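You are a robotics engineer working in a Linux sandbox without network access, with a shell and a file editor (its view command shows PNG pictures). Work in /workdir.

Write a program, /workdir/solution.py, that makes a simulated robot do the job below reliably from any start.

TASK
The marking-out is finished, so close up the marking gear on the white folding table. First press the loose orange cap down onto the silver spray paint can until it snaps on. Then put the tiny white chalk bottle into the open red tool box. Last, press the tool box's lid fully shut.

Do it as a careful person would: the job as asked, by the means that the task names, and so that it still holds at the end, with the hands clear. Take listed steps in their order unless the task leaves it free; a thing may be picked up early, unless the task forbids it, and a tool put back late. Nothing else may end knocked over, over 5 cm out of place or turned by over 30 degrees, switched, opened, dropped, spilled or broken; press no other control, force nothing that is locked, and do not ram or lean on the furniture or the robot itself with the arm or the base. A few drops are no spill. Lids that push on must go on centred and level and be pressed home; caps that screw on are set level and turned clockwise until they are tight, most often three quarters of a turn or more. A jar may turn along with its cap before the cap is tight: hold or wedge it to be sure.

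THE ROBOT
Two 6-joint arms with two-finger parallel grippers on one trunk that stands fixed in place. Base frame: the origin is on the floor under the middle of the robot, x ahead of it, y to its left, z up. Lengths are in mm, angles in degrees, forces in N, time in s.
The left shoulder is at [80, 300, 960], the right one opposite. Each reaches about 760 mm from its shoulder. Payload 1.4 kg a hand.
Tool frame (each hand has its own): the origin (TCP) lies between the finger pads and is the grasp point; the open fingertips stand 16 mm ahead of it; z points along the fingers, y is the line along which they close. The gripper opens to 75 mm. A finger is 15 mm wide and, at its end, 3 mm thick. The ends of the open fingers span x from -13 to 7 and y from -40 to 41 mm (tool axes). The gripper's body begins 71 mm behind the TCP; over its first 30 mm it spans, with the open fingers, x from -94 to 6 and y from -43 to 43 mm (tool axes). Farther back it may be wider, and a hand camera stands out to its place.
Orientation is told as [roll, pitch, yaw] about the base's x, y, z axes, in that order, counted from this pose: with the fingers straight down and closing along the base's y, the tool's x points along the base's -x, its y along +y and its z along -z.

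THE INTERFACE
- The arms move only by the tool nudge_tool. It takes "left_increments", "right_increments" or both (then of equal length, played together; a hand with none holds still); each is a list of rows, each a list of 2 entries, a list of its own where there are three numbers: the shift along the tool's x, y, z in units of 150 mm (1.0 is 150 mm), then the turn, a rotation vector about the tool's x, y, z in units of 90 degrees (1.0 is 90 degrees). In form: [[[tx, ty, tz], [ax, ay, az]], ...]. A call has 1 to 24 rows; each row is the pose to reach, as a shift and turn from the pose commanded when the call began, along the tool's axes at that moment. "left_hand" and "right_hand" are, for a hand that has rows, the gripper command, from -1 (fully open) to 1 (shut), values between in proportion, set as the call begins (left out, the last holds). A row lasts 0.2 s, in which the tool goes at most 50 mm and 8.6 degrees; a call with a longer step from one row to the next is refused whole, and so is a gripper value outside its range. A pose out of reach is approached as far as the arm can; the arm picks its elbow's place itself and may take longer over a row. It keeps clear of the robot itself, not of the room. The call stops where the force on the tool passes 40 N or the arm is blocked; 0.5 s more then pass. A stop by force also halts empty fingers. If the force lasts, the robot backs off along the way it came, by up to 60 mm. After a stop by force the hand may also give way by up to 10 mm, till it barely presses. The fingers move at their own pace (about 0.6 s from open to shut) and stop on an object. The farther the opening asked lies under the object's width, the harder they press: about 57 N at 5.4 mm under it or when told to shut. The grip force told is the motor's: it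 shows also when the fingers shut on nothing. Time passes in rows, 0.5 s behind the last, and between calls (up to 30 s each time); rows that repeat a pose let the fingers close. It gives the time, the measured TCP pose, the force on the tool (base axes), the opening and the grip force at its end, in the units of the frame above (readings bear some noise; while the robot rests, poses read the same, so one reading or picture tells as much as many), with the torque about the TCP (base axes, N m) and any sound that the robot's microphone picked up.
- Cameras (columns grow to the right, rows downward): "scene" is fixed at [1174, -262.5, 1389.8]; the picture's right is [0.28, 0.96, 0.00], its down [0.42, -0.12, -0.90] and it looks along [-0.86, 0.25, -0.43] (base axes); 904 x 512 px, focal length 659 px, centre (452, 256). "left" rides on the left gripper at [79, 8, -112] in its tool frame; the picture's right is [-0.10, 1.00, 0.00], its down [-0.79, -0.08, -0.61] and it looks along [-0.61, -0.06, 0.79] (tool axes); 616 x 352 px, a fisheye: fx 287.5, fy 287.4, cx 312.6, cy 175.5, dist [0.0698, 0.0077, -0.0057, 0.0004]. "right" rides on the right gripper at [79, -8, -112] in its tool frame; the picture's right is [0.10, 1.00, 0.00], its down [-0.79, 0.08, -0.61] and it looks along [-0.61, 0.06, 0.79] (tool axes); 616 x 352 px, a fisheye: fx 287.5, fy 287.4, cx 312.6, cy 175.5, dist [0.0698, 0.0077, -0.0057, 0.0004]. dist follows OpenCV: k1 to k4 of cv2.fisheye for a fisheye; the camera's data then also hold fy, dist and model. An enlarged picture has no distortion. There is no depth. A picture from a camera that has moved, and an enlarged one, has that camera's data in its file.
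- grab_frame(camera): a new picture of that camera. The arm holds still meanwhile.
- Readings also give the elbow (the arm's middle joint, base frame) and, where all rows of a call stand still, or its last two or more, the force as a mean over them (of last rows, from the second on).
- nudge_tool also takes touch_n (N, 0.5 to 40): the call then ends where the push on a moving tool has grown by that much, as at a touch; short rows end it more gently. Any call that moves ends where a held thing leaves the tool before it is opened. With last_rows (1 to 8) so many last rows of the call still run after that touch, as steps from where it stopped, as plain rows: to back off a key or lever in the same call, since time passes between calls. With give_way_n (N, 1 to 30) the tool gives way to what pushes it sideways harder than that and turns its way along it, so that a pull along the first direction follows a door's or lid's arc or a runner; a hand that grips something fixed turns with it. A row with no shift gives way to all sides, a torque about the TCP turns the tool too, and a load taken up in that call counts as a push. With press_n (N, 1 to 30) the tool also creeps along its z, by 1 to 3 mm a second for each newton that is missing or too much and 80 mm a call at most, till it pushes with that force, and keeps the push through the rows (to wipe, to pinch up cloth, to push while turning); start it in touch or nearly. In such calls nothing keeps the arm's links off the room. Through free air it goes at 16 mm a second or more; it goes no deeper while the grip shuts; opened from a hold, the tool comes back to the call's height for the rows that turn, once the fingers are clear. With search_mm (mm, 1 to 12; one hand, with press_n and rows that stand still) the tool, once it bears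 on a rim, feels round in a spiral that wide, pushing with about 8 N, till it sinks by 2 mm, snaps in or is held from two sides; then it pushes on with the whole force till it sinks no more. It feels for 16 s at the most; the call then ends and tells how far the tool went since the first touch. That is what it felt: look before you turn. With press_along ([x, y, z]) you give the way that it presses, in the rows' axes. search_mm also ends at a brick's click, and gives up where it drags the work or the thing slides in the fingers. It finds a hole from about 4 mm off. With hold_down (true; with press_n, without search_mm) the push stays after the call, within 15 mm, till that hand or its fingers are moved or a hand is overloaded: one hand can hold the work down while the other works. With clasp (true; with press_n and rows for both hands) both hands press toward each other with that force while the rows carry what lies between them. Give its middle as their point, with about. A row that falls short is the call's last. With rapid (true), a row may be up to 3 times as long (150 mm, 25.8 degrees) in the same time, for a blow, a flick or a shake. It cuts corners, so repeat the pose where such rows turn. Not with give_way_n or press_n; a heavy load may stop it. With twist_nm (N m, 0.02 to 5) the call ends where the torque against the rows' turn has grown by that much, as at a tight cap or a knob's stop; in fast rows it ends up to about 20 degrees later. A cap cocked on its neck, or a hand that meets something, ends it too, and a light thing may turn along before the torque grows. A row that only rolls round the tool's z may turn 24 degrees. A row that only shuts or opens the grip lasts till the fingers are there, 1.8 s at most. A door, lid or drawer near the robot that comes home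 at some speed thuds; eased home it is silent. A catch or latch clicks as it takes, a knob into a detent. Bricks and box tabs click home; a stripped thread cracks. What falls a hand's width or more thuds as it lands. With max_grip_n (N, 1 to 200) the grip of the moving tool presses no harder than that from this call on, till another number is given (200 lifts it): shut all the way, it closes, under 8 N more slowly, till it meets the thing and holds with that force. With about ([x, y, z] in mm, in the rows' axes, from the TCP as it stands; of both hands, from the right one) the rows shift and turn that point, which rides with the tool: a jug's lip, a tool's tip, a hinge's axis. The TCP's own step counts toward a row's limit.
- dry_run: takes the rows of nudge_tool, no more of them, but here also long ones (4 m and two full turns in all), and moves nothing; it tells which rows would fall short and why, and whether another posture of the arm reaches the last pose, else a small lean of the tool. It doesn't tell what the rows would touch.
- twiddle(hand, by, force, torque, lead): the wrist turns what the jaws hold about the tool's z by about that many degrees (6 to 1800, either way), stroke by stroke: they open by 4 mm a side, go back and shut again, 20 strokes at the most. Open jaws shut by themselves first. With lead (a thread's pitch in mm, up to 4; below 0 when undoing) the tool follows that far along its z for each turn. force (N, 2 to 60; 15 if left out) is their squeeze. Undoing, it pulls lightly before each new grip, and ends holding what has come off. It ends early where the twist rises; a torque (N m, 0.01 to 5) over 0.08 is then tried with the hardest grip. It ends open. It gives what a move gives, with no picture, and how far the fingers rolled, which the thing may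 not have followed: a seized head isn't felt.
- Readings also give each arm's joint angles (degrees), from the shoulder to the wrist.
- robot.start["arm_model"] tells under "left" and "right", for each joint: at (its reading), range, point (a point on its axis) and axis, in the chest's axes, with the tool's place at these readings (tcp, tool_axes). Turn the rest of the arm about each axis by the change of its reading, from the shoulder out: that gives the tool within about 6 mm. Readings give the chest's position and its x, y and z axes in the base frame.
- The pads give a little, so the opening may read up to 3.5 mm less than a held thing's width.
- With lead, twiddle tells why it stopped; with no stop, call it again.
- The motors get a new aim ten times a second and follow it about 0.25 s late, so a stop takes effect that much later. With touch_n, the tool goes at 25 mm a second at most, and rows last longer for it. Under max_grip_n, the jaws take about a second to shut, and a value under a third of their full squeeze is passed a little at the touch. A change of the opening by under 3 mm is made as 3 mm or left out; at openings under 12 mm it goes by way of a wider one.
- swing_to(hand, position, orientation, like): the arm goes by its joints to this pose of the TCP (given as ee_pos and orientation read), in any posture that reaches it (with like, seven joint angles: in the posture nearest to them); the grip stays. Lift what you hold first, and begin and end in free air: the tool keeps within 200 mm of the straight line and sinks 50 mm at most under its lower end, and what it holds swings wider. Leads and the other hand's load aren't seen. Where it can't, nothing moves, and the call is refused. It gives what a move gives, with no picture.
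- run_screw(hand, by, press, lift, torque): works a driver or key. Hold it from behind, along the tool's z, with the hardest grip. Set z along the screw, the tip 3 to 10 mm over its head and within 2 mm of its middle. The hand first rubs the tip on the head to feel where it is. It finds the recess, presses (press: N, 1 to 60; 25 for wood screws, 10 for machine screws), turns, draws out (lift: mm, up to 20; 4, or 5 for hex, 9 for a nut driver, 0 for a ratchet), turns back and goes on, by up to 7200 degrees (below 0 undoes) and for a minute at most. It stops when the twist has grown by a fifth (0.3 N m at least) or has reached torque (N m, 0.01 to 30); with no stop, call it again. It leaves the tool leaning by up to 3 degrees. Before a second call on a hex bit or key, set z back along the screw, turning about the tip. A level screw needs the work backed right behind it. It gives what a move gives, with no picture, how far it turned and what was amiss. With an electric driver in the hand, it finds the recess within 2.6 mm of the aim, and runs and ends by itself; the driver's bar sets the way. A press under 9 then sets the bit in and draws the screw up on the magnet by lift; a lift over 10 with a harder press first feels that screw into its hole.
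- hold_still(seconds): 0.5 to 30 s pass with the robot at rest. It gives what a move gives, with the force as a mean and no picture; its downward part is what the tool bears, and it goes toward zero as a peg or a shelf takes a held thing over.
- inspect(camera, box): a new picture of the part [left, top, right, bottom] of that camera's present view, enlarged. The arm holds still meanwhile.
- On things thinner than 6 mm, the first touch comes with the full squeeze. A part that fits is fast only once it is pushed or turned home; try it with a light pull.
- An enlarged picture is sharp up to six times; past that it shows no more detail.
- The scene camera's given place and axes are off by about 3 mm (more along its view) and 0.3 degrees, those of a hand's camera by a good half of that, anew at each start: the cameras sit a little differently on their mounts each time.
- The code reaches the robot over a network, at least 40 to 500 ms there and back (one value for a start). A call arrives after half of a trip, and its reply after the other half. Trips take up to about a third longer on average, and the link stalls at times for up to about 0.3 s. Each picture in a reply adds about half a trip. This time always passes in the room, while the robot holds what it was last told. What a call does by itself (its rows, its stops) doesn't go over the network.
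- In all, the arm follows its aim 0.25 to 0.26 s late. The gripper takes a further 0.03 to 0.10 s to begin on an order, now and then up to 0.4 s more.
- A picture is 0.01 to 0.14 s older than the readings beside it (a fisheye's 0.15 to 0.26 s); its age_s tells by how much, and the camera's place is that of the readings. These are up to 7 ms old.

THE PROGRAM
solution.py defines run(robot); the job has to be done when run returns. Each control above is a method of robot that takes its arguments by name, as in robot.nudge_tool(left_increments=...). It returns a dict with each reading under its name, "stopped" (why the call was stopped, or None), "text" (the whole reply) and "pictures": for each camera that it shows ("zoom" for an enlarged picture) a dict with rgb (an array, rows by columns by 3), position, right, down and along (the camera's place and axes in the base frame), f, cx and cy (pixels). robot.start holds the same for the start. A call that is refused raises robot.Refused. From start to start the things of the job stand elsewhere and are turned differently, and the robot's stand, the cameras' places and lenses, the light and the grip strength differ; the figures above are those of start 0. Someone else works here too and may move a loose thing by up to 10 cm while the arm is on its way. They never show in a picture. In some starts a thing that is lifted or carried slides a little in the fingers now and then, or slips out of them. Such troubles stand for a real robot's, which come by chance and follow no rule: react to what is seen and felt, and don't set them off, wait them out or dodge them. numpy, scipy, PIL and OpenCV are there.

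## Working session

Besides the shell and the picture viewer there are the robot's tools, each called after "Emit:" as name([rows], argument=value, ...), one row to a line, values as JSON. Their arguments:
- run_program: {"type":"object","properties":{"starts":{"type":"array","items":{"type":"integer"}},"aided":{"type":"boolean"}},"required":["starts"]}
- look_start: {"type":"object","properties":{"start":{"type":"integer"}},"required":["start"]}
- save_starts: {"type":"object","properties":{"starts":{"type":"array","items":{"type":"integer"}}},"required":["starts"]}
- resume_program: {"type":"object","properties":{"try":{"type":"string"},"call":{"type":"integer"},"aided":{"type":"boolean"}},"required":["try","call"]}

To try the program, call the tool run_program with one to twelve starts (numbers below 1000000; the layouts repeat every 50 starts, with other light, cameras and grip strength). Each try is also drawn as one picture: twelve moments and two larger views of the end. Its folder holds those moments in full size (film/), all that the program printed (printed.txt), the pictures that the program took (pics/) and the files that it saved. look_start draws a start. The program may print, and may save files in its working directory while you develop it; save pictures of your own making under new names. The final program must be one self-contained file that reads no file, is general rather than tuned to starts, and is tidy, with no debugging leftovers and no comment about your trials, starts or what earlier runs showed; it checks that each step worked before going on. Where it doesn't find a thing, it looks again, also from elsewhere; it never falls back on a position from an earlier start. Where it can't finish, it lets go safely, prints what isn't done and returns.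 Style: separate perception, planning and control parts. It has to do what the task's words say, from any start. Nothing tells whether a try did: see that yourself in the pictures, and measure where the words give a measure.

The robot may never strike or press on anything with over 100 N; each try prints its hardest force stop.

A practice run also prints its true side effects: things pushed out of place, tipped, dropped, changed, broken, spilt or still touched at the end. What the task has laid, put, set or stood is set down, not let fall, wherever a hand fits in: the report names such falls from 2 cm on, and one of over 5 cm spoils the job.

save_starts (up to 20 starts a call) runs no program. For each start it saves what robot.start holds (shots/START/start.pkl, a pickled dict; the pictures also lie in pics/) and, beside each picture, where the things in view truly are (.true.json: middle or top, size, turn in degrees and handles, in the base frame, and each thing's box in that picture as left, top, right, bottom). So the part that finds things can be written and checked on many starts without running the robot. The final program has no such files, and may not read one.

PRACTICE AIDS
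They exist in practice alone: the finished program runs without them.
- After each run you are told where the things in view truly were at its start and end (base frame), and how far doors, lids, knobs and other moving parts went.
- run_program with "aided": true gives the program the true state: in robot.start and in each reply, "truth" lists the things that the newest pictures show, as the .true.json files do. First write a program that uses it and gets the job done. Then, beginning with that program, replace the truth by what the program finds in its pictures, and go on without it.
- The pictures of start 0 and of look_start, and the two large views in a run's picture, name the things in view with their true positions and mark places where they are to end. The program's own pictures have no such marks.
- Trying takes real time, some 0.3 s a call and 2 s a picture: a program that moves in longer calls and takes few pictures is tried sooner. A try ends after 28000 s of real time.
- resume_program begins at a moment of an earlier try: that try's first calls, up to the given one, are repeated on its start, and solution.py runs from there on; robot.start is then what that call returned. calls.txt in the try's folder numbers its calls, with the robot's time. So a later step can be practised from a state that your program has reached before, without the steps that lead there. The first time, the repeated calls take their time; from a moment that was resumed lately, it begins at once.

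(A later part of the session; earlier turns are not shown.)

View /workdir/view/m0.png

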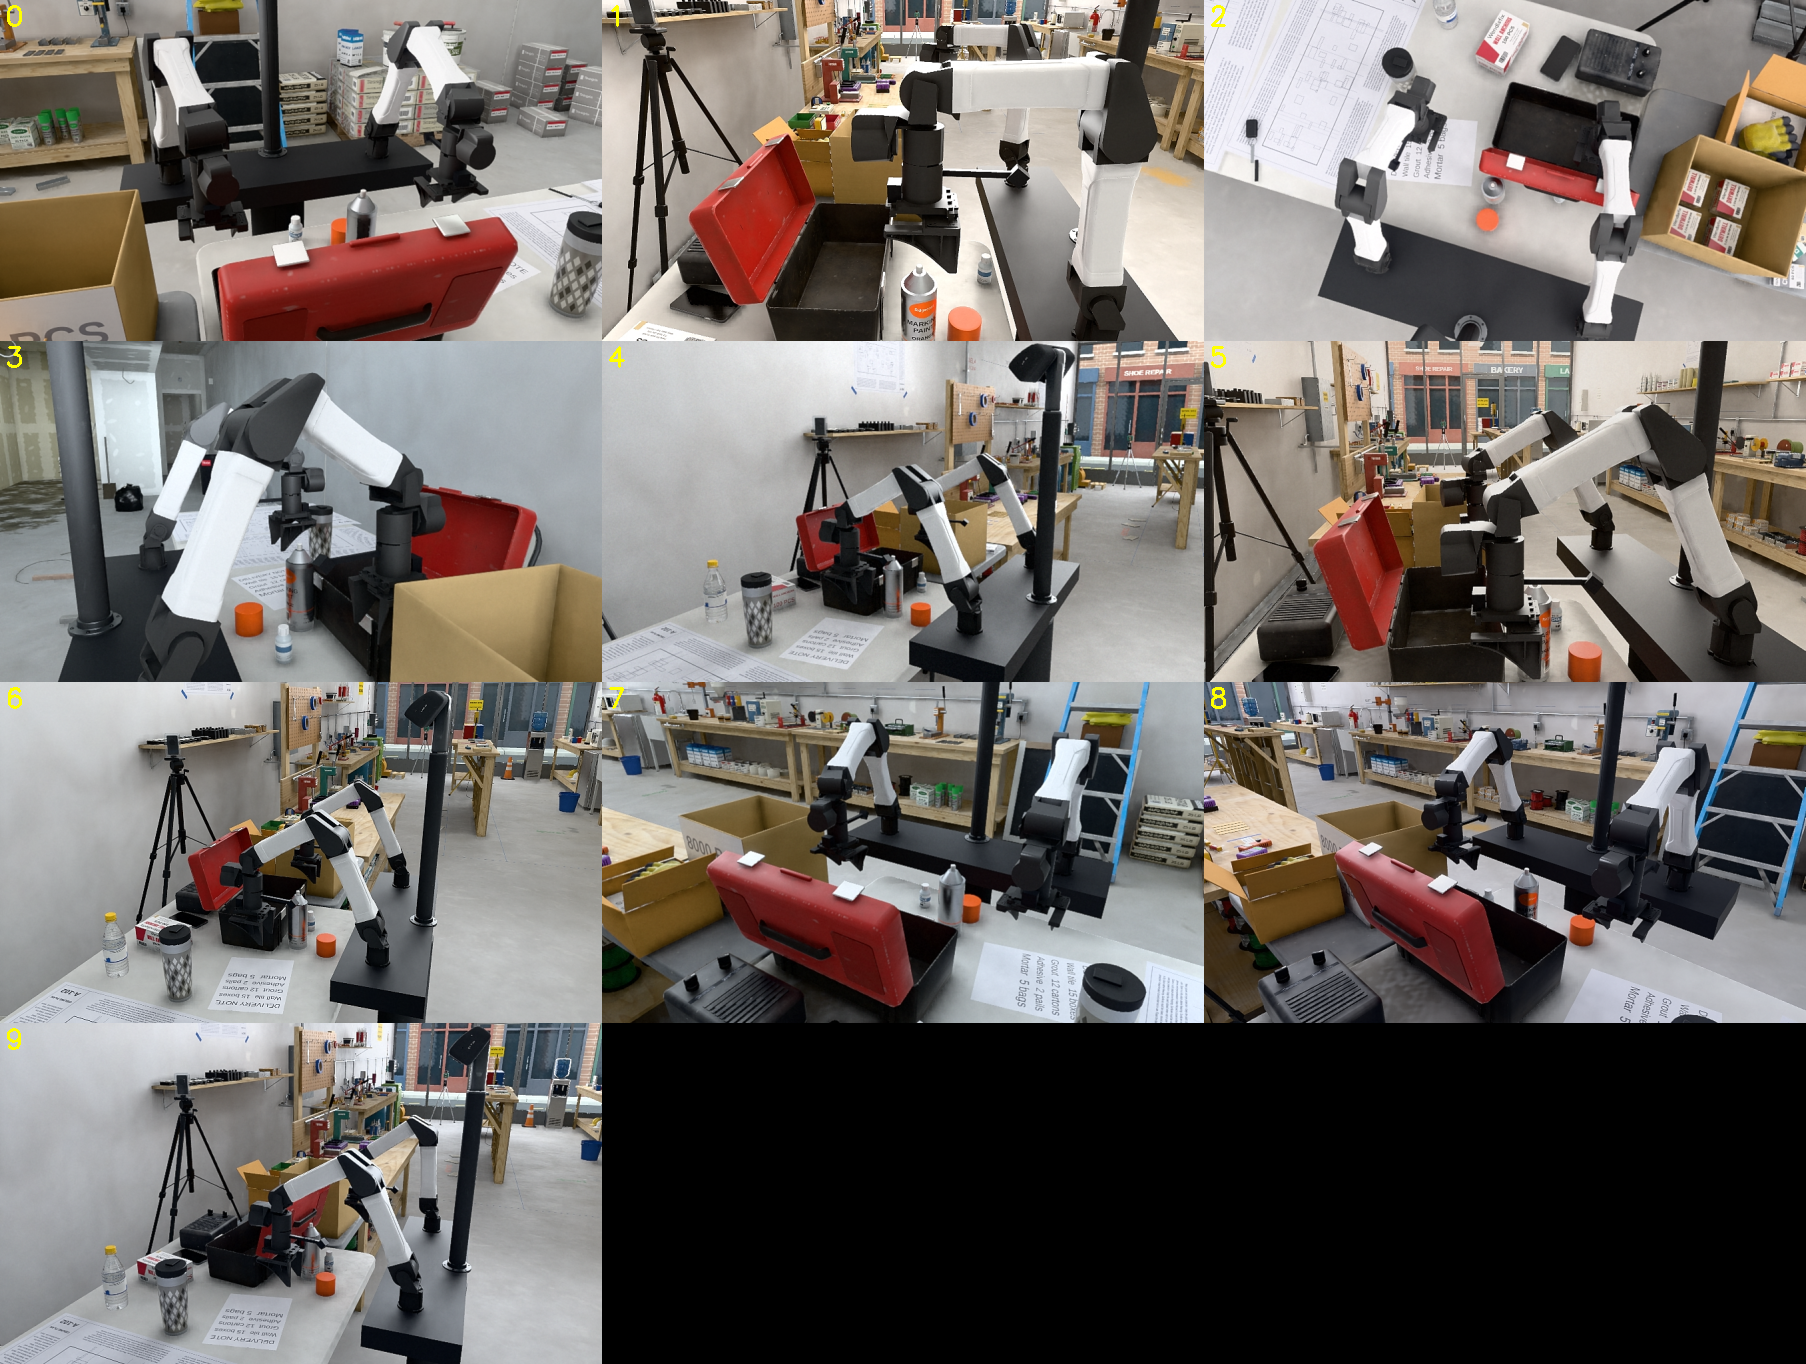

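```bash
cd /workdir && cat > tab2.py <<'E'
import pickle,json,glob,numpy as np,sys
for s in range(30):
    d=pickle.load(open(f'shots/{s}/start.pkl','rb'))
    T={}
    for c in ('scene','left','right'):
        for t in json.load(open(f'shots/{s}/pics/000_{c}.true.json'))['things']: T.setdefault(t['name'],t)
    g=lambda n:[int(v) for v in T[n]['centre'][:2]] if n in T else None
    print(s,'cam',d['pictures']['scene']['position'].astype(int),'L',[int(v) for v in d['left_ee_pos']],'R',[int(v) for v in d['right_ee_pos']],'cap',g('marking paint cap'),'can',g('marking paint can'),'bot',g('chalk bottle'),'box',g('tool box'),T['tool box']['yaw'])
E
python3 tab2.py
```

```text
0 cam [1174 -262 1389] L [397, 296, 885] R [389, -223, 885] cap [310, 100] can [409, 99] bot [271, -15] box [580, -40] -90.0
1 cam [ 354  803 1380] L [306, 302, 1032] R [236, -462, 1034] cap [260, 200] can [352, 231] bot [193, 17] box [530, 60] -90.0
2 cam [ 189  -24 2191] L [397, 298, 884] R [483, -195, 876] cap [260, 50] can [345, 56] bot [392, -140] box [568, -98] 91.0
3 cam [  57 -771 1204] L [397, 302, 886] R [387, -223, 885] cap [260, 100] can [379, 79] bot [295, -49] box [530, -40] -90.0
4 cam [-362 1356 1384] L [396, 298, 886] R [389, -223, 885] cap [310, 100] can [421, 90] bot [439, -145] box [580, -40] -90.0
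5 cam [ 528  882 1253] L [398, 302, 889] R [391, -218, 887] cap [260, 150] can [360, 130] bot [270, -44] box [530, 10] -90.0
6 cam [ -85 1471 1547] L [396, 298, 885] R [386, -222, 884] cap [260, 100] can [367, 79] bot [358, -44] box [530, -40] -90.0
7 cam [1157  420 1367] L [397, 302, 886] R [387, -223, 884] cap [260, 100] can [357, 84] bot [274, -35] box [596, -33] -89.0
8 cam [1069  547 1342] L [397, 300, 886] R [387, -221, 884] cap [310, 150] can [399, 24] bot [376, -139] box [580, 10] -90.0
9 cam [ -43 1452 1517] L [396, 299, 885] R [302, -300, 884] cap [360, 100] can [443, 15] bot [397, -60] box [666, -36] 83.0
10 cam [1051  479 1343] L [399, 300, 885] R [397, -301, 884] cap [260, 50] can [366, 85] bot [331, -155] box [530, -90] -90.0
11 cam [ 914 -599 1371] L [398, 302, 888] R [392, -220, 887] cap [310, 150] can [405, 75] bot [370, -79] box [580, 10] -90.0
12 cam [1039 -456 1353] L [397, 297, 883] R [386, -221, 884] cap [260, 100] can [367, 106] bot [331, 22] box [530, -40] -90.0
13 cam [1055  472 1373] L [398, 298, 886] R [387, -219, 886] cap [260, 150] can [373, 91] bot [271, -53] box [530, 10] -90.0
14 cam [ 347  101 1892] L [397, 299, 884] R [398, -303, 884] cap [310, 50] can [406, 48] bot [433, -54] box [580, -90] -90.0
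15 cam [  -98 -1076  1254] L [397, 300, 885] R [396, -300, 884] cap [260, 50] can [360, 70] bot [369, -26] box [530, -90] -90.0
16 cam [1211 -308 1396] L [394, 299, 890] R [398, -299, 885] cap [310, 50] can [448, -30] bot [275, -149] box [618, -107] -91.0
17 cam [ 323 -126 1939] L [397, 301, 885] R [396, -302, 884] cap [310, 50] can [295, 149] bot [422, -202] box [597, -96] -85.0
18 cam [1077  511 1384] L [398, 302, 885] R [397, -300, 884] cap [310, 50] can [434, -40] bot [378, -168] box [605, -105] -85.0
19 cam [1185  271 1394] L [400, 297, 886] R [385, -222, 885] cap [310, 150] can [417, 187] bot [251, -51] box [580, 10] -90.0
20 cam [1068  957 1418] L [397, 299, 884] R [397, -297, 884] cap [260, 50] can [362, 48] bot [350, -48] box [552, -85] -91.0
21 cam [  58 1156 1378] L [397, 299, 886] R [398, -299, 885] cap [310, 50] can [385, -60] bot [290, -139] box [596, -87] -83.0
22 cam [   34 -1393  1697] L [397, 297, 885] R [389, -220, 885] cap [260, 100] can [352, 74] bot [391, -23] box [530, -40] -90.0
23 cam [ 255  817 1343] L [398, 301, 884] R [388, -221, 883] cap [260, 100] can [360, 104] bot [362, -107] box [530, -40] -90.0
24 cam [ 337 -768 1338] L [397, 300, 886] R [387, -219, 885] cap [260, 100] can [360, 64] bot [365, -73] box [530, -40] -90.0
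25 cam [1015  620 1341] L [399, 299, 885] R [398, -302, 884] cap [360, 0] can [378, -86] bot [455, -121] box [630, -140] -90.0
26 cam [ 960  657 1318] L [397, 302, 886] R [398, -300, 885] cap [310, 50] can [413, -10] bot [246, -54] box [580, -90] -90.0
27 cam [-154 1430 1592] L [397, 299, 884] R [385, -219, 883] cap [260, 150] can [369, 148] bot [372, 63] box [534, -9] -90.0
28 cam [1119  457 1371] L [397, 298, 884] R [389, -221, 885] cap [310, 100] can [408, 98] bot [381, -108] box [580, -40] -90.0
29 cam [1086  517 1346] L [397, 297, 887] R [398, -299, 885] cap [310, 50] can [399, 44] bot [358, -39] box [598, -76] -92.0
```

View /workdir/view/m1.png

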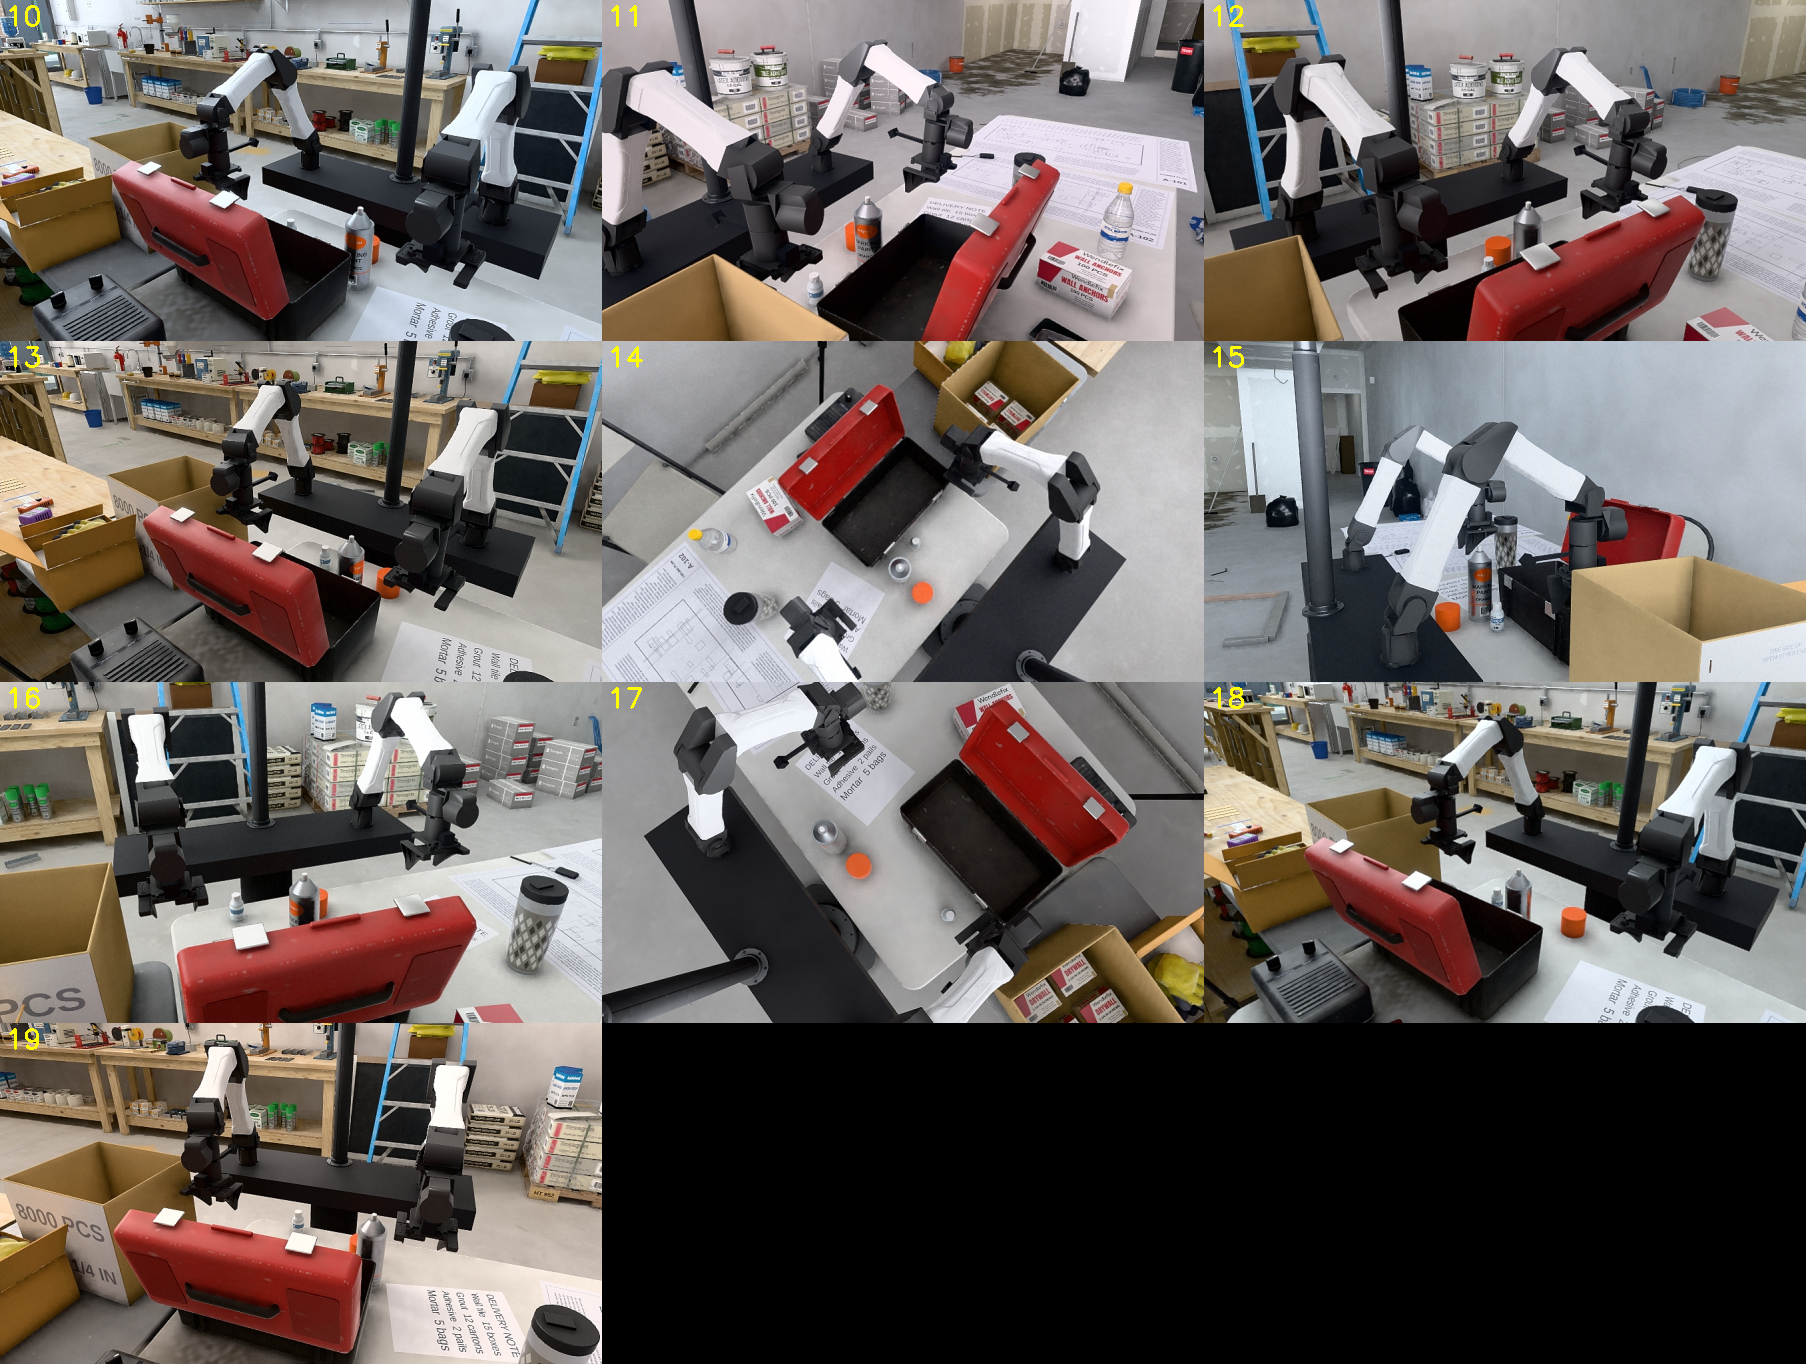

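```bash
cd /workdir && cat shots/0/pics/000_left.true.json | python3 -c "
import json,sys
for t in json.load(sys.stdin)['things']: print(t['name'],t['box'])"
cat > lib.py <<'E'
import pickle,json,numpy as np,cv2
from scipy.spatial.transform import Rotation as Rot
def load(s):
    d=pickle.load(open(f'/workdir/shots/{s}/start.pkl','rb'))
    T={};B={}
    for c in ('scene','left','right'):
        B[c]={}
        for t in json.load(open(f'/workdir/shots/{s}/pics/000_{c}.true.json'))['things']:
            T.setdefault(t['name'],t);B[c][t['name']]=t['box']
    return d,T,B
def camR(p):
    R=np.array([p['right'],p['down'],p['along']],float).T
    u,_,v=np.linalg.svd(R);return u@v
def proj(p,X,R=None,t=None):
    R=camR(p) if R is None else R; t=np.array(p['position']) if t is None else t
    q=(np.atleast_2d(X)-t)@R
    if p.get('model')=='fisheye':
        r=np.hypot(q[:,0],q[:,1])+1e-9;th=np.arctan2(r,q[:,2]);k=p['dist']
        td=th*(1+k[0]*th**2+k[1]*th**4+k[2]*th**6+k[3]*th**8)
        return np.c_[p['f']*td*q[:,0]/r+p['cx'],p['fy']*td*q[:,1]/r+p['cy']]
    return np.c_[p['f']*q[:,0]/q[:,2]+p['cx'],p['f']*q[:,1]/q[:,2]+p['cy']]
def obb(t):
    c=np.array(t['centre']);s=np.array(t['size'])/2;R=Rot.from_euler('z',t['yaw'],degrees=True).as_matrix()
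    return np.array([c+R@(s*[i,j,k]) for i in(-1,1) for j in(-1,1) for k in(-1,1)])
def circ(c,r,z,n=40):
    a=np.linspace(0,2*np.pi,n);return np.c_[c[0]+r*np.cos(a),c[1]+r*np.sin(a),np.full(n,z)]
E
python3 - <<'E'
from lib import *
for s in (0,):
    d,T,B=load(s)
    for c in ('scene','left','right'):
        p=d['pictures'][c]
        for n,b in B[c].items():
            if 'size' in T[n]:
                u=proj(p,obb(T[n]));print(c,n,b,np.r_[u.min(0),u.max(0)].round())
ims=[]
for s in (0,4,8,14,17,26):
    d,T,B=load(s);row=[]
    for c in('left','right'):
        p=d['pictures'][c];im=cv2.resize(p['rgb'],None,fx=1.4,fy=1.4,interpolation=cv2.INTER_CUBIC)
        def dr(X):
            u=proj(p,X)*1.4;cv2.polylines(im,[np.clip(u,-3000,3000).astype(np.int32)],False,(0,255,0),1)
        for n,r,zs in(('marking paint cap',33,(740,797)),('marking paint can',33,(740,900)),('chalk bottle',17,(740,790))):
            for z in zs: dr(circ(T[n]['centre'],r,z))
        C=np.array(T['delivery note']['corners']);dr(np.vstack([np.linspace(C[i],C[(i+1)%4],20) for i in range(4)]))
        o=obb(T['tool box'])[[1,3,7,5]];dr(np.vstack([np.linspace(o[i],o[(i+1)%4],20) for i in range(4)]))
        row.append(im)
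    ims.append(np.hstack(row))
cv2.imwrite('view/a.png',np.vstack(ims[:3])[...,::-1])
E
```

```text
marking paint can [-11, 91, 166, 329]
chalk bottle [-35, 18, 22, 79]
tool box [-38, 170, 254, 368]
tool box lid [-9, 296, 265, 515]
delivery note [188, -24, 488, 226]
marking paint cap [11, -12, 127, 100]
travel mug lid [466, 319, 555, 379]
travel mug [455, 260, 552, 358]
white screw carton [-43, 180, 49, 401]
scene marking paint can [519, 285, 567, 365] [510. 269. 573. 416.]
scene chalk bottle [434, 324, 454, 364] [430. 317. 455. 368.]
scene tool box [317, 385, 667, 512] [315. 349. 685. 607.]
scene marking paint cap [496, 327, 520, 368] [489. 321. 542. 378.]
scene travel mug lid [850, 317, 904, 366] [832. 305. 950. 369.]
scene travel mug [823, 340, 904, 478] [801. 323. 941. 484.]
scene white screw carton [0, 284, 239, 512] [-250.  279.  238.  692.]
left marking paint can [-11, 91, 166, 329] [-61.  71. 166. 308.]
left chalk bottle [-35, 18, 22, 79] [-51.   3.  26.  61.]
left tool box [-38, 170, 254, 368] [-43. 155. 246. 338.]
left marking paint cap [11, -12, 127, 100] [ 20. -25. 135.  81.]
left travel mug lid [466, 319, 555, 379] [443. 338. 549. 398.]
left travel mug [455, 260, 552, 358] [415. 213. 538. 377.]
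left white screw carton [-43, 180, 49, 401] [-166.  151.   31.  360.]
right marking paint can [545, 102, 666, 278] [542.  99. 723. 293.]
right chalk bottle [525, -48, 629, 36] [528. -33. 627.  38.]
right tool box [282, 155, 629, 354] [277. 147. 623. 338.]
right marking paint cap [575, 12, 665, 112] [575.  23. 668. 114.]
right travel mug lid [636, 320, 650, 342] [626. 303. 681. 345.]
right travel mug [587, 232, 666, 352] [586. 236. 674. 333.]
right white screw carton [-34, 17, 228, 490] [-201.   64.  200.  441.]Traceback (most recent call last):
  File "<stdin>", line 11, in <module>
  File "/workdir/lib.py", line 9, in load
    T.setdefault(t['name'],t);B[c][t['name']]=t['box']
                                              ~^^^^^^^
KeyError: 'box'
```

View /workdir/view/a.png

```text
The path /workdir/view/a.png does not exist. Please provide a valid path.
```

```bash
cd /workdir && sed -i "s/B\[c\]\[t\['name'\]\]=t\['box'\]/B[c][t['name']]=t.get('box')/" lib.py && python3 - <<'E'
from lib import *
ims=[]
for s in (0,4,8,14,17,26):
    d,T,B=load(s);row=[]
    for c in('left','right'):
        p=d['pictures'][c];im=cv2.resize(p['rgb'],None,fx=1.4,fy=1.4,interpolation=cv2.INTER_CUBIC)
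        def dr(X):
            u=proj(p,X)*1.4;cv2.polylines(im,[np.clip(u,-3000,3000).astype(np.int32)],False,(0,255,0),1)
        for n,r,zs in(('marking paint cap',33,(740,797)),('marking paint can',33,(740,900)),('chalk bottle',17,(740,790))):
            for z in zs: dr(circ(T[n]['centre'],r,z))
        C=np.array(T['delivery note']['corners']);dr(np.vstack([np.linspace(C[i],C[(i+1)%4],20) for i in range(4)]))
        o=obb(T['tool box'])[[1,3,7,5]];dr(np.vstack([np.linspace(o[i],o[(i+1)%4],20) for i in range(4)]))
        row.append(im)
    ims.append(np.hstack(row))
cv2.imwrite('view/a.png',np.vstack(ims[:3])[...,::-1])
E
```

```text
(no output)
```

View /workdir/view/a.png

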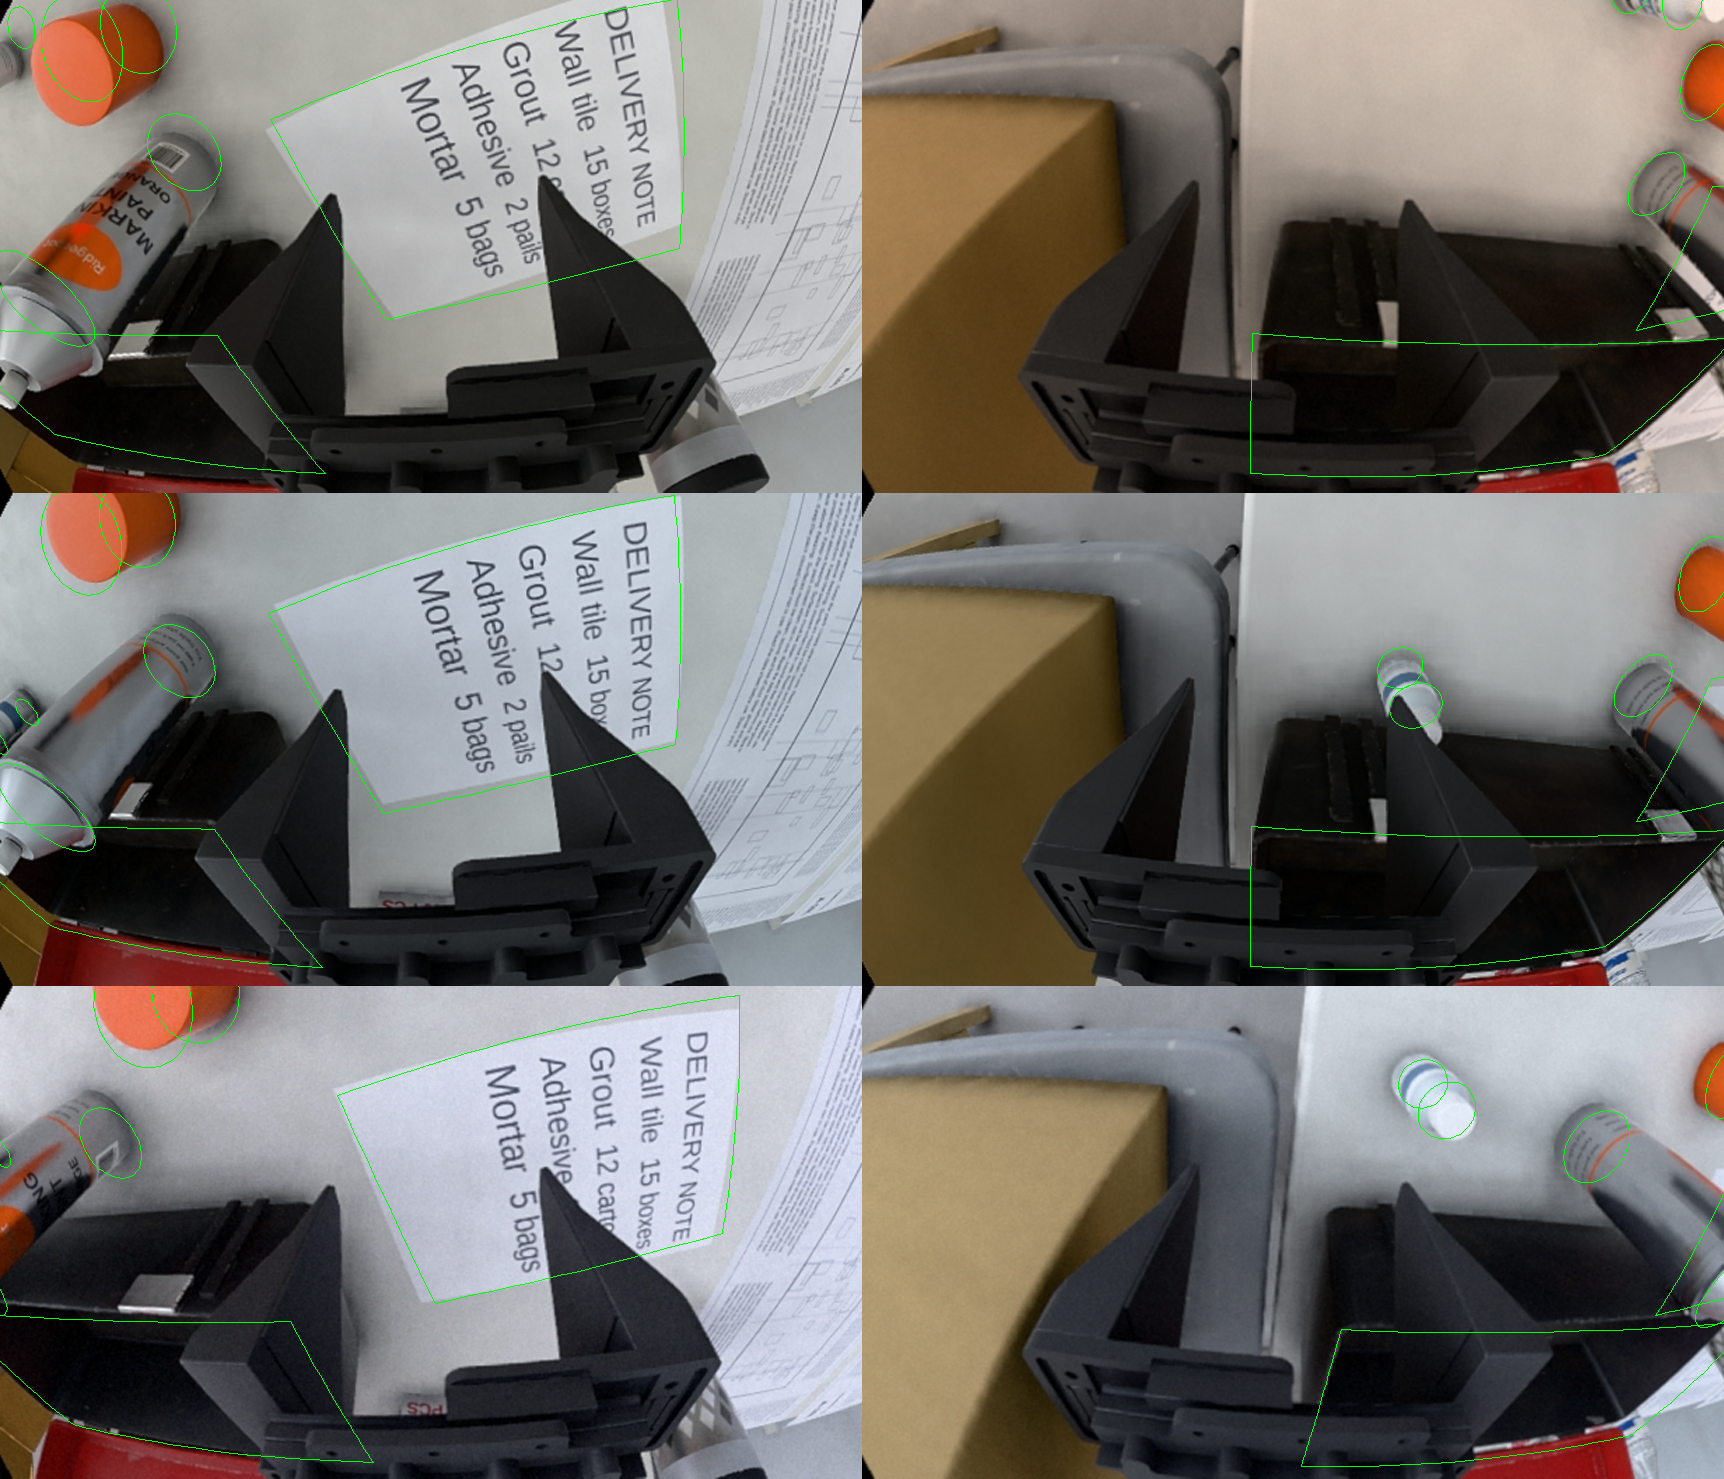

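```bash
cd /workdir && mkdir -p dev && cat > dev/core.py <<'E'
import numpy as np, cv2, pickle, time
from scipy.spatial.transform import Rotation as Rot
UP=np.array([0.,0,1]); DOWN_POSE=np.diag([-1.,1,-1])
def rv(v): return Rot.from_rotvec(v).as_matrix()
def lg(R): return Rot.from_matrix(R).as_rotvec()
def rpy(o): return Rot.from_euler('xyz',o,degrees=True).as_matrix()@DOWN_POSE
def aim(az,lean,roll=0):
    return Rot.from_euler('ZY',[az,-lean],degrees=True).as_matrix()@DOWN_POSE@rv([0,0,np.radians(roll)])
class Arm:
    def __init__(s,m,chest):
        s.at=np.array(m['at']);s.rng=np.array(m['range']);s.pt=np.array(m['point'])+chest;s.ax=np.array(m['axis'])
        s.p0=np.array(m['tcp'])+chest;s.R0=Rot.from_matrix(np.array(m['tool_axes']).T).as_matrix()
    def fk(s,q):
        R=np.eye(3);t=np.zeros(3)
        for i in range(7):
            r=rv(s.ax[i]*np.radians(q[i]-s.at[i]));t=t+R@(s.pt[i]-r@s.pt[i]);R=R@r
        return R@s.p0+t,R@s.R0
class Rig:
    def __init__(s,robot):
        s.r=robot;s.last=robot.start;s.log=[];s.truth={}
        s.note(robot.start,'start')
    def note(s,o,tag):
        s.last=o
        for t in o.get('truth',[]) or []: s.truth[t['name']]=t
        s.log.append((tag,{k:v for k,v in o.items()}))
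        return o
    def pose(s,h): return np.array(s.last[h+'_ee_pos']),rpy(s.last[h+'_orientation'])
    def rows(s,h,way,step=35,turn=7):
        p0,R0=s.pose(h);out=[];p,R=p0,R0
        for q,Q in way:
            w=lg(R.T@Q);n=max(1,int(np.ceil(max(np.linalg.norm(q-p)/step,np.degrees(np.linalg.norm(w))/turn))))
            for i in range(1,n+1):
                a=p+(q-p)*i/n;A=R@rv(w*i/n)
                out.append([(R0.T@(a-p0)/150).tolist(),(lg(R0.T@A)/(np.pi/2)).tolist()])
            p,R=q,Q
        return out
    def go(s,h,p,R,step=35,turn=7,grip=None,fix=0,**k):
        p=np.array(p,float)
        while True:
            rows=s.rows(h,[(p,R)],step,turn);a={h+'_increments':rows[:24]}
            if grip is not None:a[h+'_hand']=grip
            o=s.note(s.r.nudge_tool(**a,**k),'go')
            if o['stopped'] or len(rows)<=24:break
        if fix and not o['stopped']: return s.go(h,p,R,fix=fix-1)
        return o
    def hand(s,h,g,**k):
        return s.note(s.r.nudge_tool(**{h+'_increments':[[[0,0,0],[0,0,0]]]*2,h+'_hand':g},**k),'hand')
    def say(s,h,tag=''):
        o=s.last;print(tag,'t',o['clock'],o[h+'_ee_pos'],o[h+'_orientation'],'F',o[h+'_ft_force'],'w',o[h+'_grip_width'],o[h+'_finger_force'],'q',o[h+'_joint angles'],o['stopped'],o.get('sound',''))
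    def grab(s,c): return s.note(s.r.grab_frame(camera=c),'grab')['pictures'][c]
    def zoom(s,c,box): return s.note(s.r.inspect(camera=c,box=[int(v) for v in box]),'zoom')['pictures']['zoom']
    def save(s): pickle.dump(s.log,open('log.pkl','wb'))
def camR(p):
    R=np.array([p['right'],p['down'],p['along']],float).T
    u,_,v=np.linalg.svd(R);return u@v
def pin(p,X):
    q=(np.atleast_2d(X)-np.array(p['position']))@camR(p);return np.c_[p['f']*q[:,0]/q[:,2]+p['cx'],p['f']*q[:,1]/q[:,2]+p['cy']]
E
cat > dev/e1.py <<'E'
def run(robot):
    g=Rig(robot);T=g.truth
    import os;print(os.getcwd(),os.path.exists('/workdir/lib.py'),list(robot.start.keys()))
    sc=robot.start['pictures']['scene']
    def zm(c,half):
        u=pin(sc,c)[0];d=np.linalg.norm(np.array(c)-sc['position']);h=half*sc['f']/d
        z=g.zoom('scene',[max(0,u[0]-h),max(0,u[1]-h),min(904,u[0]+h),min(512,u[1]+h)]);print({k:(v if k!='rgb' else v.shape) for k,v in z.items()})
    p,R=g.pose('right');zm(p+[30,0,90],170)
    o=g.go('right',p+[-60,0,130],aim(0,20));print(o['text']);print(o.keys(),o['pictures'].keys())
    zm(T['marking paint can']['centre'],120);zm(T['chalk bottle']['centre'],60);zm(T['marking paint cap']['centre'],60)
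    p,R=g.pose('left');g.go('left',p+[-40,0,100],aim(0,20));g.say('left')
    for pp,az,ln in (([330,230,1000],-60,0),([330,180,1000],-45,15),([330,180,980],-45,30),([330,160,1020],-45,45),([400,100,1020],-45,20),([350,200,1050],-30,60)):
        g.go('left',pp,aim(az,ln));g.say('left',pp)
        g.go('left',pp,aim(az,ln));g.say('left','  fix')
        g.grab('left')
    z=g.zoom('left',[208,60,408,260]);print({k:(v if k!='rgb' else v.shape) for k,v in z.items()})
    for i in range(8):
        p,R=g.pose('left');g.go('left',p+[1,0,0],R);g.say('left','x+1')
    for i in range(8):
        p,R=g.pose('left');g.go('left',p+[0,0,-1],R);g.say('left','z-1')
    g.save()
E
cat dev/core.py dev/e1.py > solution.py
```

```text
(no output)
```

Emit:
run_program(starts=[3], aided=true)

```text
start 3: the program crashed; ended at 0 s after 1 calls; force stops 0; side effects: none; picture: runs/004_start3/film.png
truly, at the start (base frame, mm): marking paint can middle [379.0, 79.0, 842.0], turned -87.0 degrees; chalk bottle middle [295.0, -49.0, 777.0], turned 165.0 degrees; tool box middle [530.0, -40.0, 801.0], turned -90.0 degrees; tool box lid middle [705.0, -40.0, 957.0], turned to 105.0 degrees (shut 0.0, open 105.0); delivery note middle [420.0, 340.0, 740.0], its own corners [[346.0, 181.0, 740.0], [552.0, 225.0, 740.0], [494.0, 499.0, 740.0], [288.0, 455.0, 740.0]], 100% lying open; travel mug lid middle [600.0, 465.0, 938.0], turned 0.0 degrees; travel mug middle [600.0, 465.0, 833.0], turned 0.0 degrees; marking paint cap middle [260.0, 100.0, 768.0], turned 0.0 degrees; white screw carton middle [472.0, -515.0, 875.0], turned -4.0 degrees; anchor box middle [810.0, 220.0, 777.0], turned -12.0 degrees; folding plan table middle [578.0, 667.0, 370.0], turned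 0.0 degrees; orange carton back flap middle [744.0, -490.0, 918.0], turned to 118.0 degrees (shut 0.0, open 200.0)
truly, at the end (base frame, mm): marking paint can middle [379.0, 79.0, 842.0], turned -87.0 degrees; chalk bottle middle [295.0, -49.0, 777.0], turned 165.0 degrees; tool box middle [530.0, -40.0, 801.0], turned -90.0 degrees; tool box lid middle [705.0, -40.0, 957.0], turned to 105.0 degrees (shut 0.0, open 105.0); delivery note middle [420.0, 340.0, 740.0], its own corners [[346.0, 181.0, 740.0], [552.0, 225.0, 740.0], [494.0, 499.0, 740.0], [288.0, 455.0, 740.0]], 100% lying open; travel mug lid middle [600.0, 465.0, 938.0], turned 0.0 degrees; travel mug middle [600.0, 465.0, 833.0], turned 0.0 degrees; marking paint cap middle [260.0, 100.0, 768.0], turned 0.0 degrees; white screw carton middle [472.0, -515.0, 875.0], turned -4.0 degrees; anchor box middle [810.0, 220.0, 777.0], turned -12.0 degrees; folding plan table middle [578.0, 667.0, 370.0], turned 0.0 degrees; orange carton back flap middle [744.0, -490.0, 918.0], turned to 118.0 degrees (shut 0.0, open 200.0)
truly, parts that move: tool box lid turns from 0 (shut) to 105 (open) degrees: 105 at the start, 105 to 105 on the way, 105 at the end; orange carton back flap turns from 0 (shut) to 200 (open) degrees: 118 at the start, 118 to 118 on the way, 118 at the end
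/workdir/runs/004_start3 True ['stopped', 'text', 'clock', 'left_ee_pos', 'left_orientation', 'left_ft_force', 'left_ft_torque', 'left_grip_width', 'left_finger_force', 'left_joint angles', 'left_elbow', 'right_ee_pos', 'right_orientation', 'right_ft_force', 'right_ft_torque', 'right_grip_width', 'right_finger_force', 'right_joint angles', 'right_elbow', 'chest position', 'chest axes', 'truth', 'pictures', 'arm_model']
{'position': array([  57.3, -771.1, 1204.6]), 'right': array([ 0.934 , -0.3572,  0.    ]), 'down': array([-0.0696, -0.182 , -0.9808]), 'along': array([ 0.3503,  0.9161, -0.1949]), 'f': 1045.3, 'cx': 233.4, 'cy': 100.4, 'age_s': 0.016, 'rgb': (512, 904, 3)}
Traceback (most recent call last):
  File "solution.py", line 66, in run
    o=g.go('right',p+[-60,0,130],aim(0,20));print(o['text']);print(o.keys(),o['pictures'].keys())
  File "solution.py", line 40, in go
    rows=s.rows(h,[(p,R)],step,turn);a={h+'_increments':rows[:24]}
  File "solution.py", line 29, in rows
    p0,R0=s.pose(h);out=[];p,R=p0,R0
          ~~~~~~^^^
  File "solution.py", line 27, in pose
    def pose(s,h): return np.array(s.last[h+'_ee_pos']),rpy(s.last[h+'_orientation'])
                                   ~~~~~~^^^^^^^^^^^^^
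KeyError: 'right_ee_pos'
```

```bash
cd /workdir && sed -i 's/        s.last=o$/        if "left_ee_pos" in o: s.last=o/' dev/core.py && cat dev/core.py dev/e1.py > solution.py
```

```text
(no output)
```

Emit:
run_program(starts=[3], aided=true)

```text
start 3: the program ran to its end; ended at 31 s after 41 calls; force stops 0; side effects: none; picture: runs/005_start3/film.png
truly, at the start (base frame, mm): marking paint can middle [379.0, 79.0, 842.0], turned -87.0 degrees; chalk bottle middle [295.0, -49.0, 777.0], turned 165.0 degrees; tool box middle [530.0, -40.0, 801.0], turned -90.0 degrees; tool box lid middle [705.0, -40.0, 957.0], turned to 105.0 degrees (shut 0.0, open 105.0); delivery note middle [420.0, 340.0, 740.0], its own corners [[346.0, 181.0, 740.0], [552.0, 225.0, 740.0], [494.0, 499.0, 740.0], [288.0, 455.0, 740.0]], 100% lying open; travel mug lid middle [600.0, 465.0, 938.0], turned 0.0 degrees; travel mug middle [600.0, 465.0, 833.0], turned 0.0 degrees; marking paint cap middle [260.0, 100.0, 768.0], turned 0.0 degrees; white screw carton middle [472.0, -515.0, 875.0], turned -4.0 degrees; anchor box middle [810.0, 220.0, 777.0], turned -12.0 degrees; folding plan table middle [578.0, 667.0, 370.0], turned 0.0 degrees; orange carton back flap middle [744.0, -490.0, 918.0], turned to 118.0 degrees (shut 0.0, open 200.0)
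truly, at the end (base frame, mm): marking paint can middle [379.0, 79.0, 842.0], turned -87.0 degrees; chalk bottle middle [295.0, -49.0, 777.0], turned 165.0 degrees; tool box middle [530.0, -40.0, 801.0], turned -90.0 degrees; tool box lid middle [705.0, -40.0, 957.0], turned to 105.0 degrees (shut 0.0, open 105.0); marking paint cap middle [260.0, 100.0, 768.0], turned 0.0 degrees; delivery note middle [420.0, 340.0, 740.0], its own corners [[346.0, 181.0, 740.0], [552.0, 225.0, 740.0], [494.0, 499.0, 740.0], [288.0, 455.0, 740.0]], 100% lying open; white screw carton middle [472.0, -515.0, 875.0], turned -4.0 degrees; travel mug lid middle [600.0, 465.0, 938.0], turned 0.0 degrees; travel mug middle [600.0, 465.0, 833.0], turned 0.0 degrees
truly, parts that move: tool box lid turns from 0 (shut) to 105 (open) degrees: 105 at the start, 105 to 105 on the way, 105 at the end; orange carton back flap turns from 0 (shut) to 200 (open) degrees: 118 at the start, 118 to 118 on the way, 118 at the end
, -33.4, 0.0, 130.2, 24.5, 74.5, -9.3] None 
{'position': array([ 234.2,  274.3, 1037.5]), 'right': array([0.5392, 0.8379, 0.0844]), 'down': array([-0.1597,  0.0035,  0.9871]), 'along': array([ 0.8269, -0.5458,  0.1357]), 'f': 819.2, 'cx': 323.0, 'cy': 358.5, 'age_s': 0.248, 'rgb': (616, 616, 3)}
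x+1 t 19.6 [349.5, 200.3, 1051.4] [-0.1, -60.2, -29.9] F [0.2, -1.1, 1.6] w 74.9 0.0 q [11.8, -33.6, 0.0, 130.4, 24.4, 74.3, -9.2] None 
x+1 t 20.4 [350.0, 199.7, 1051.9] [-0.1, -60.3, -29.9] F [-0.7, 0.5, 0.9] w 74.9 0.1 q [11.9, -33.6, 0.0, 130.4, 24.2, 74.3, -9.1] None 
x+1 t 21.2 [349.9, 199.7, 1051.8] [-0.1, -60.3, -29.9] F [-1.5, 0.3, 0.5] w 74.9 0.1 q [11.9, -33.6, 0.0, 130.4, 24.2, 74.3, -9.1] None 
x+1 t 22.0 [351.0, 200.0, 1050.4] [-0.3, -60.1, -29.7] F [-0.9, -0.4, -0.5] w 74.9 0.0 q [11.8, -33.2, 0.0, 130.4, 24.0, 74.3, -9.2] None 
x+1 t 22.7 [352.3, 200.0, 1050.1] [-0.4, -60.1, -29.6] F [-1.9, -0.8, 0.7] w 74.9 0.1 q [11.7, -32.9, 0.0, 130.4, 23.8, 74.1, -9.2] None 
x+1 t 23.5 [353.0, 199.4, 1049.9] [-0.4, -60.1, -29.6] F [-2.0, 0.5, 0.2] w 74.9 0.0 q [11.8, -32.7, 0.0, 130.4, 23.6, 74.1, -9.1] None 
x+1 t 24.3 [353.6, 199.5, 1048.6] [-0.6, -59.9, -29.4] F [-2.2, -0.6, -2.0] w 74.9 0.0 q [11.6, -32.5, 0.0, 130.3, 23.6, 74.0, -9.2] None 
x+1 t 25.1 [353.6, 199.5, 1048.7] [-0.6, -59.9, -29.4] F [-1.2, 0.2, -0.8] w 74.9 0.1 q [11.7, -32.5, 0.0, 130.3, 23.6, 74.1, -9.2] None 
z-1 t 25.9 [354.5, 199.9, 1049.1] [-0.5, -60.1, -29.5] F [-0.8, -0.3, -0.3] w 74.9 0.0 q [11.6, -32.4, 0.0, 130.3, 23.3, 74.0, -9.2] None 
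z-1 t 26.7 [354.9, 199.6, 1049.7] [-0.5, -60.3, -29.5] F [1.5, 0.4, 3.3] w 74.9 0.0 q [11.6, -32.4, 0.0, 130.4, 23.0, 74.0, -9.1] None 
z-1 t 27.4 [356.5, 199.3, 1050.1] [-0.3, -60.6, -29.7] F [-0.8, -0.6, 1.7] w 74.9 0.0 q [11.5, -32.3, 0.0, 130.4, 22.6, 73.9, -9.2] None 
z-1 t 28.2 [356.3, 199.9, 1049.6] [-0.3, -60.5, -29.6] F [1.9, -1.6, 4.2] w 74.9 0.0 q [11.5, -32.3, 0.0, 130.5, 22.6, 73.9, -9.2] None 
z-1 t 29.0 [357.0, 199.3, 1048.7] [-0.3, -60.6, -29.7] F [-0.1, -0.7, 1.6] w 74.9 0.1 q [11.6, -32.2, 0.0, 130.7, 22.1, 73.9, -9.2] None 
z-1 t 29.8 [357.2, 199.3, 1048.6] [-0.3, -60.7, -29.7] F [-0.2, 0.4, 2.1] w 74.9 0.0 q [11.6, -32.2, 0.0, 130.8, 22.0, 73.9, -9.2] None 
z-1 t 30.6 [357.4, 199.1, 1047.6] [-0.3, -60.7, -29.7] F [-1.3, -0.1, 1.9] w 74.9 0.0 q [11.6, -32.2, 0.0, 131.0, 21.8, 73.9, -9.2] None 
z-1 t 31.4 [357.5, 199.3, 1046.1] [-0.3, -60.6, -29.7] F [1.3, -0.6, 2.1] w 74.9 0.0 q [11.5, -32.2, 0.0, 131.3, 21.5, 73.9, -9.2] None
```

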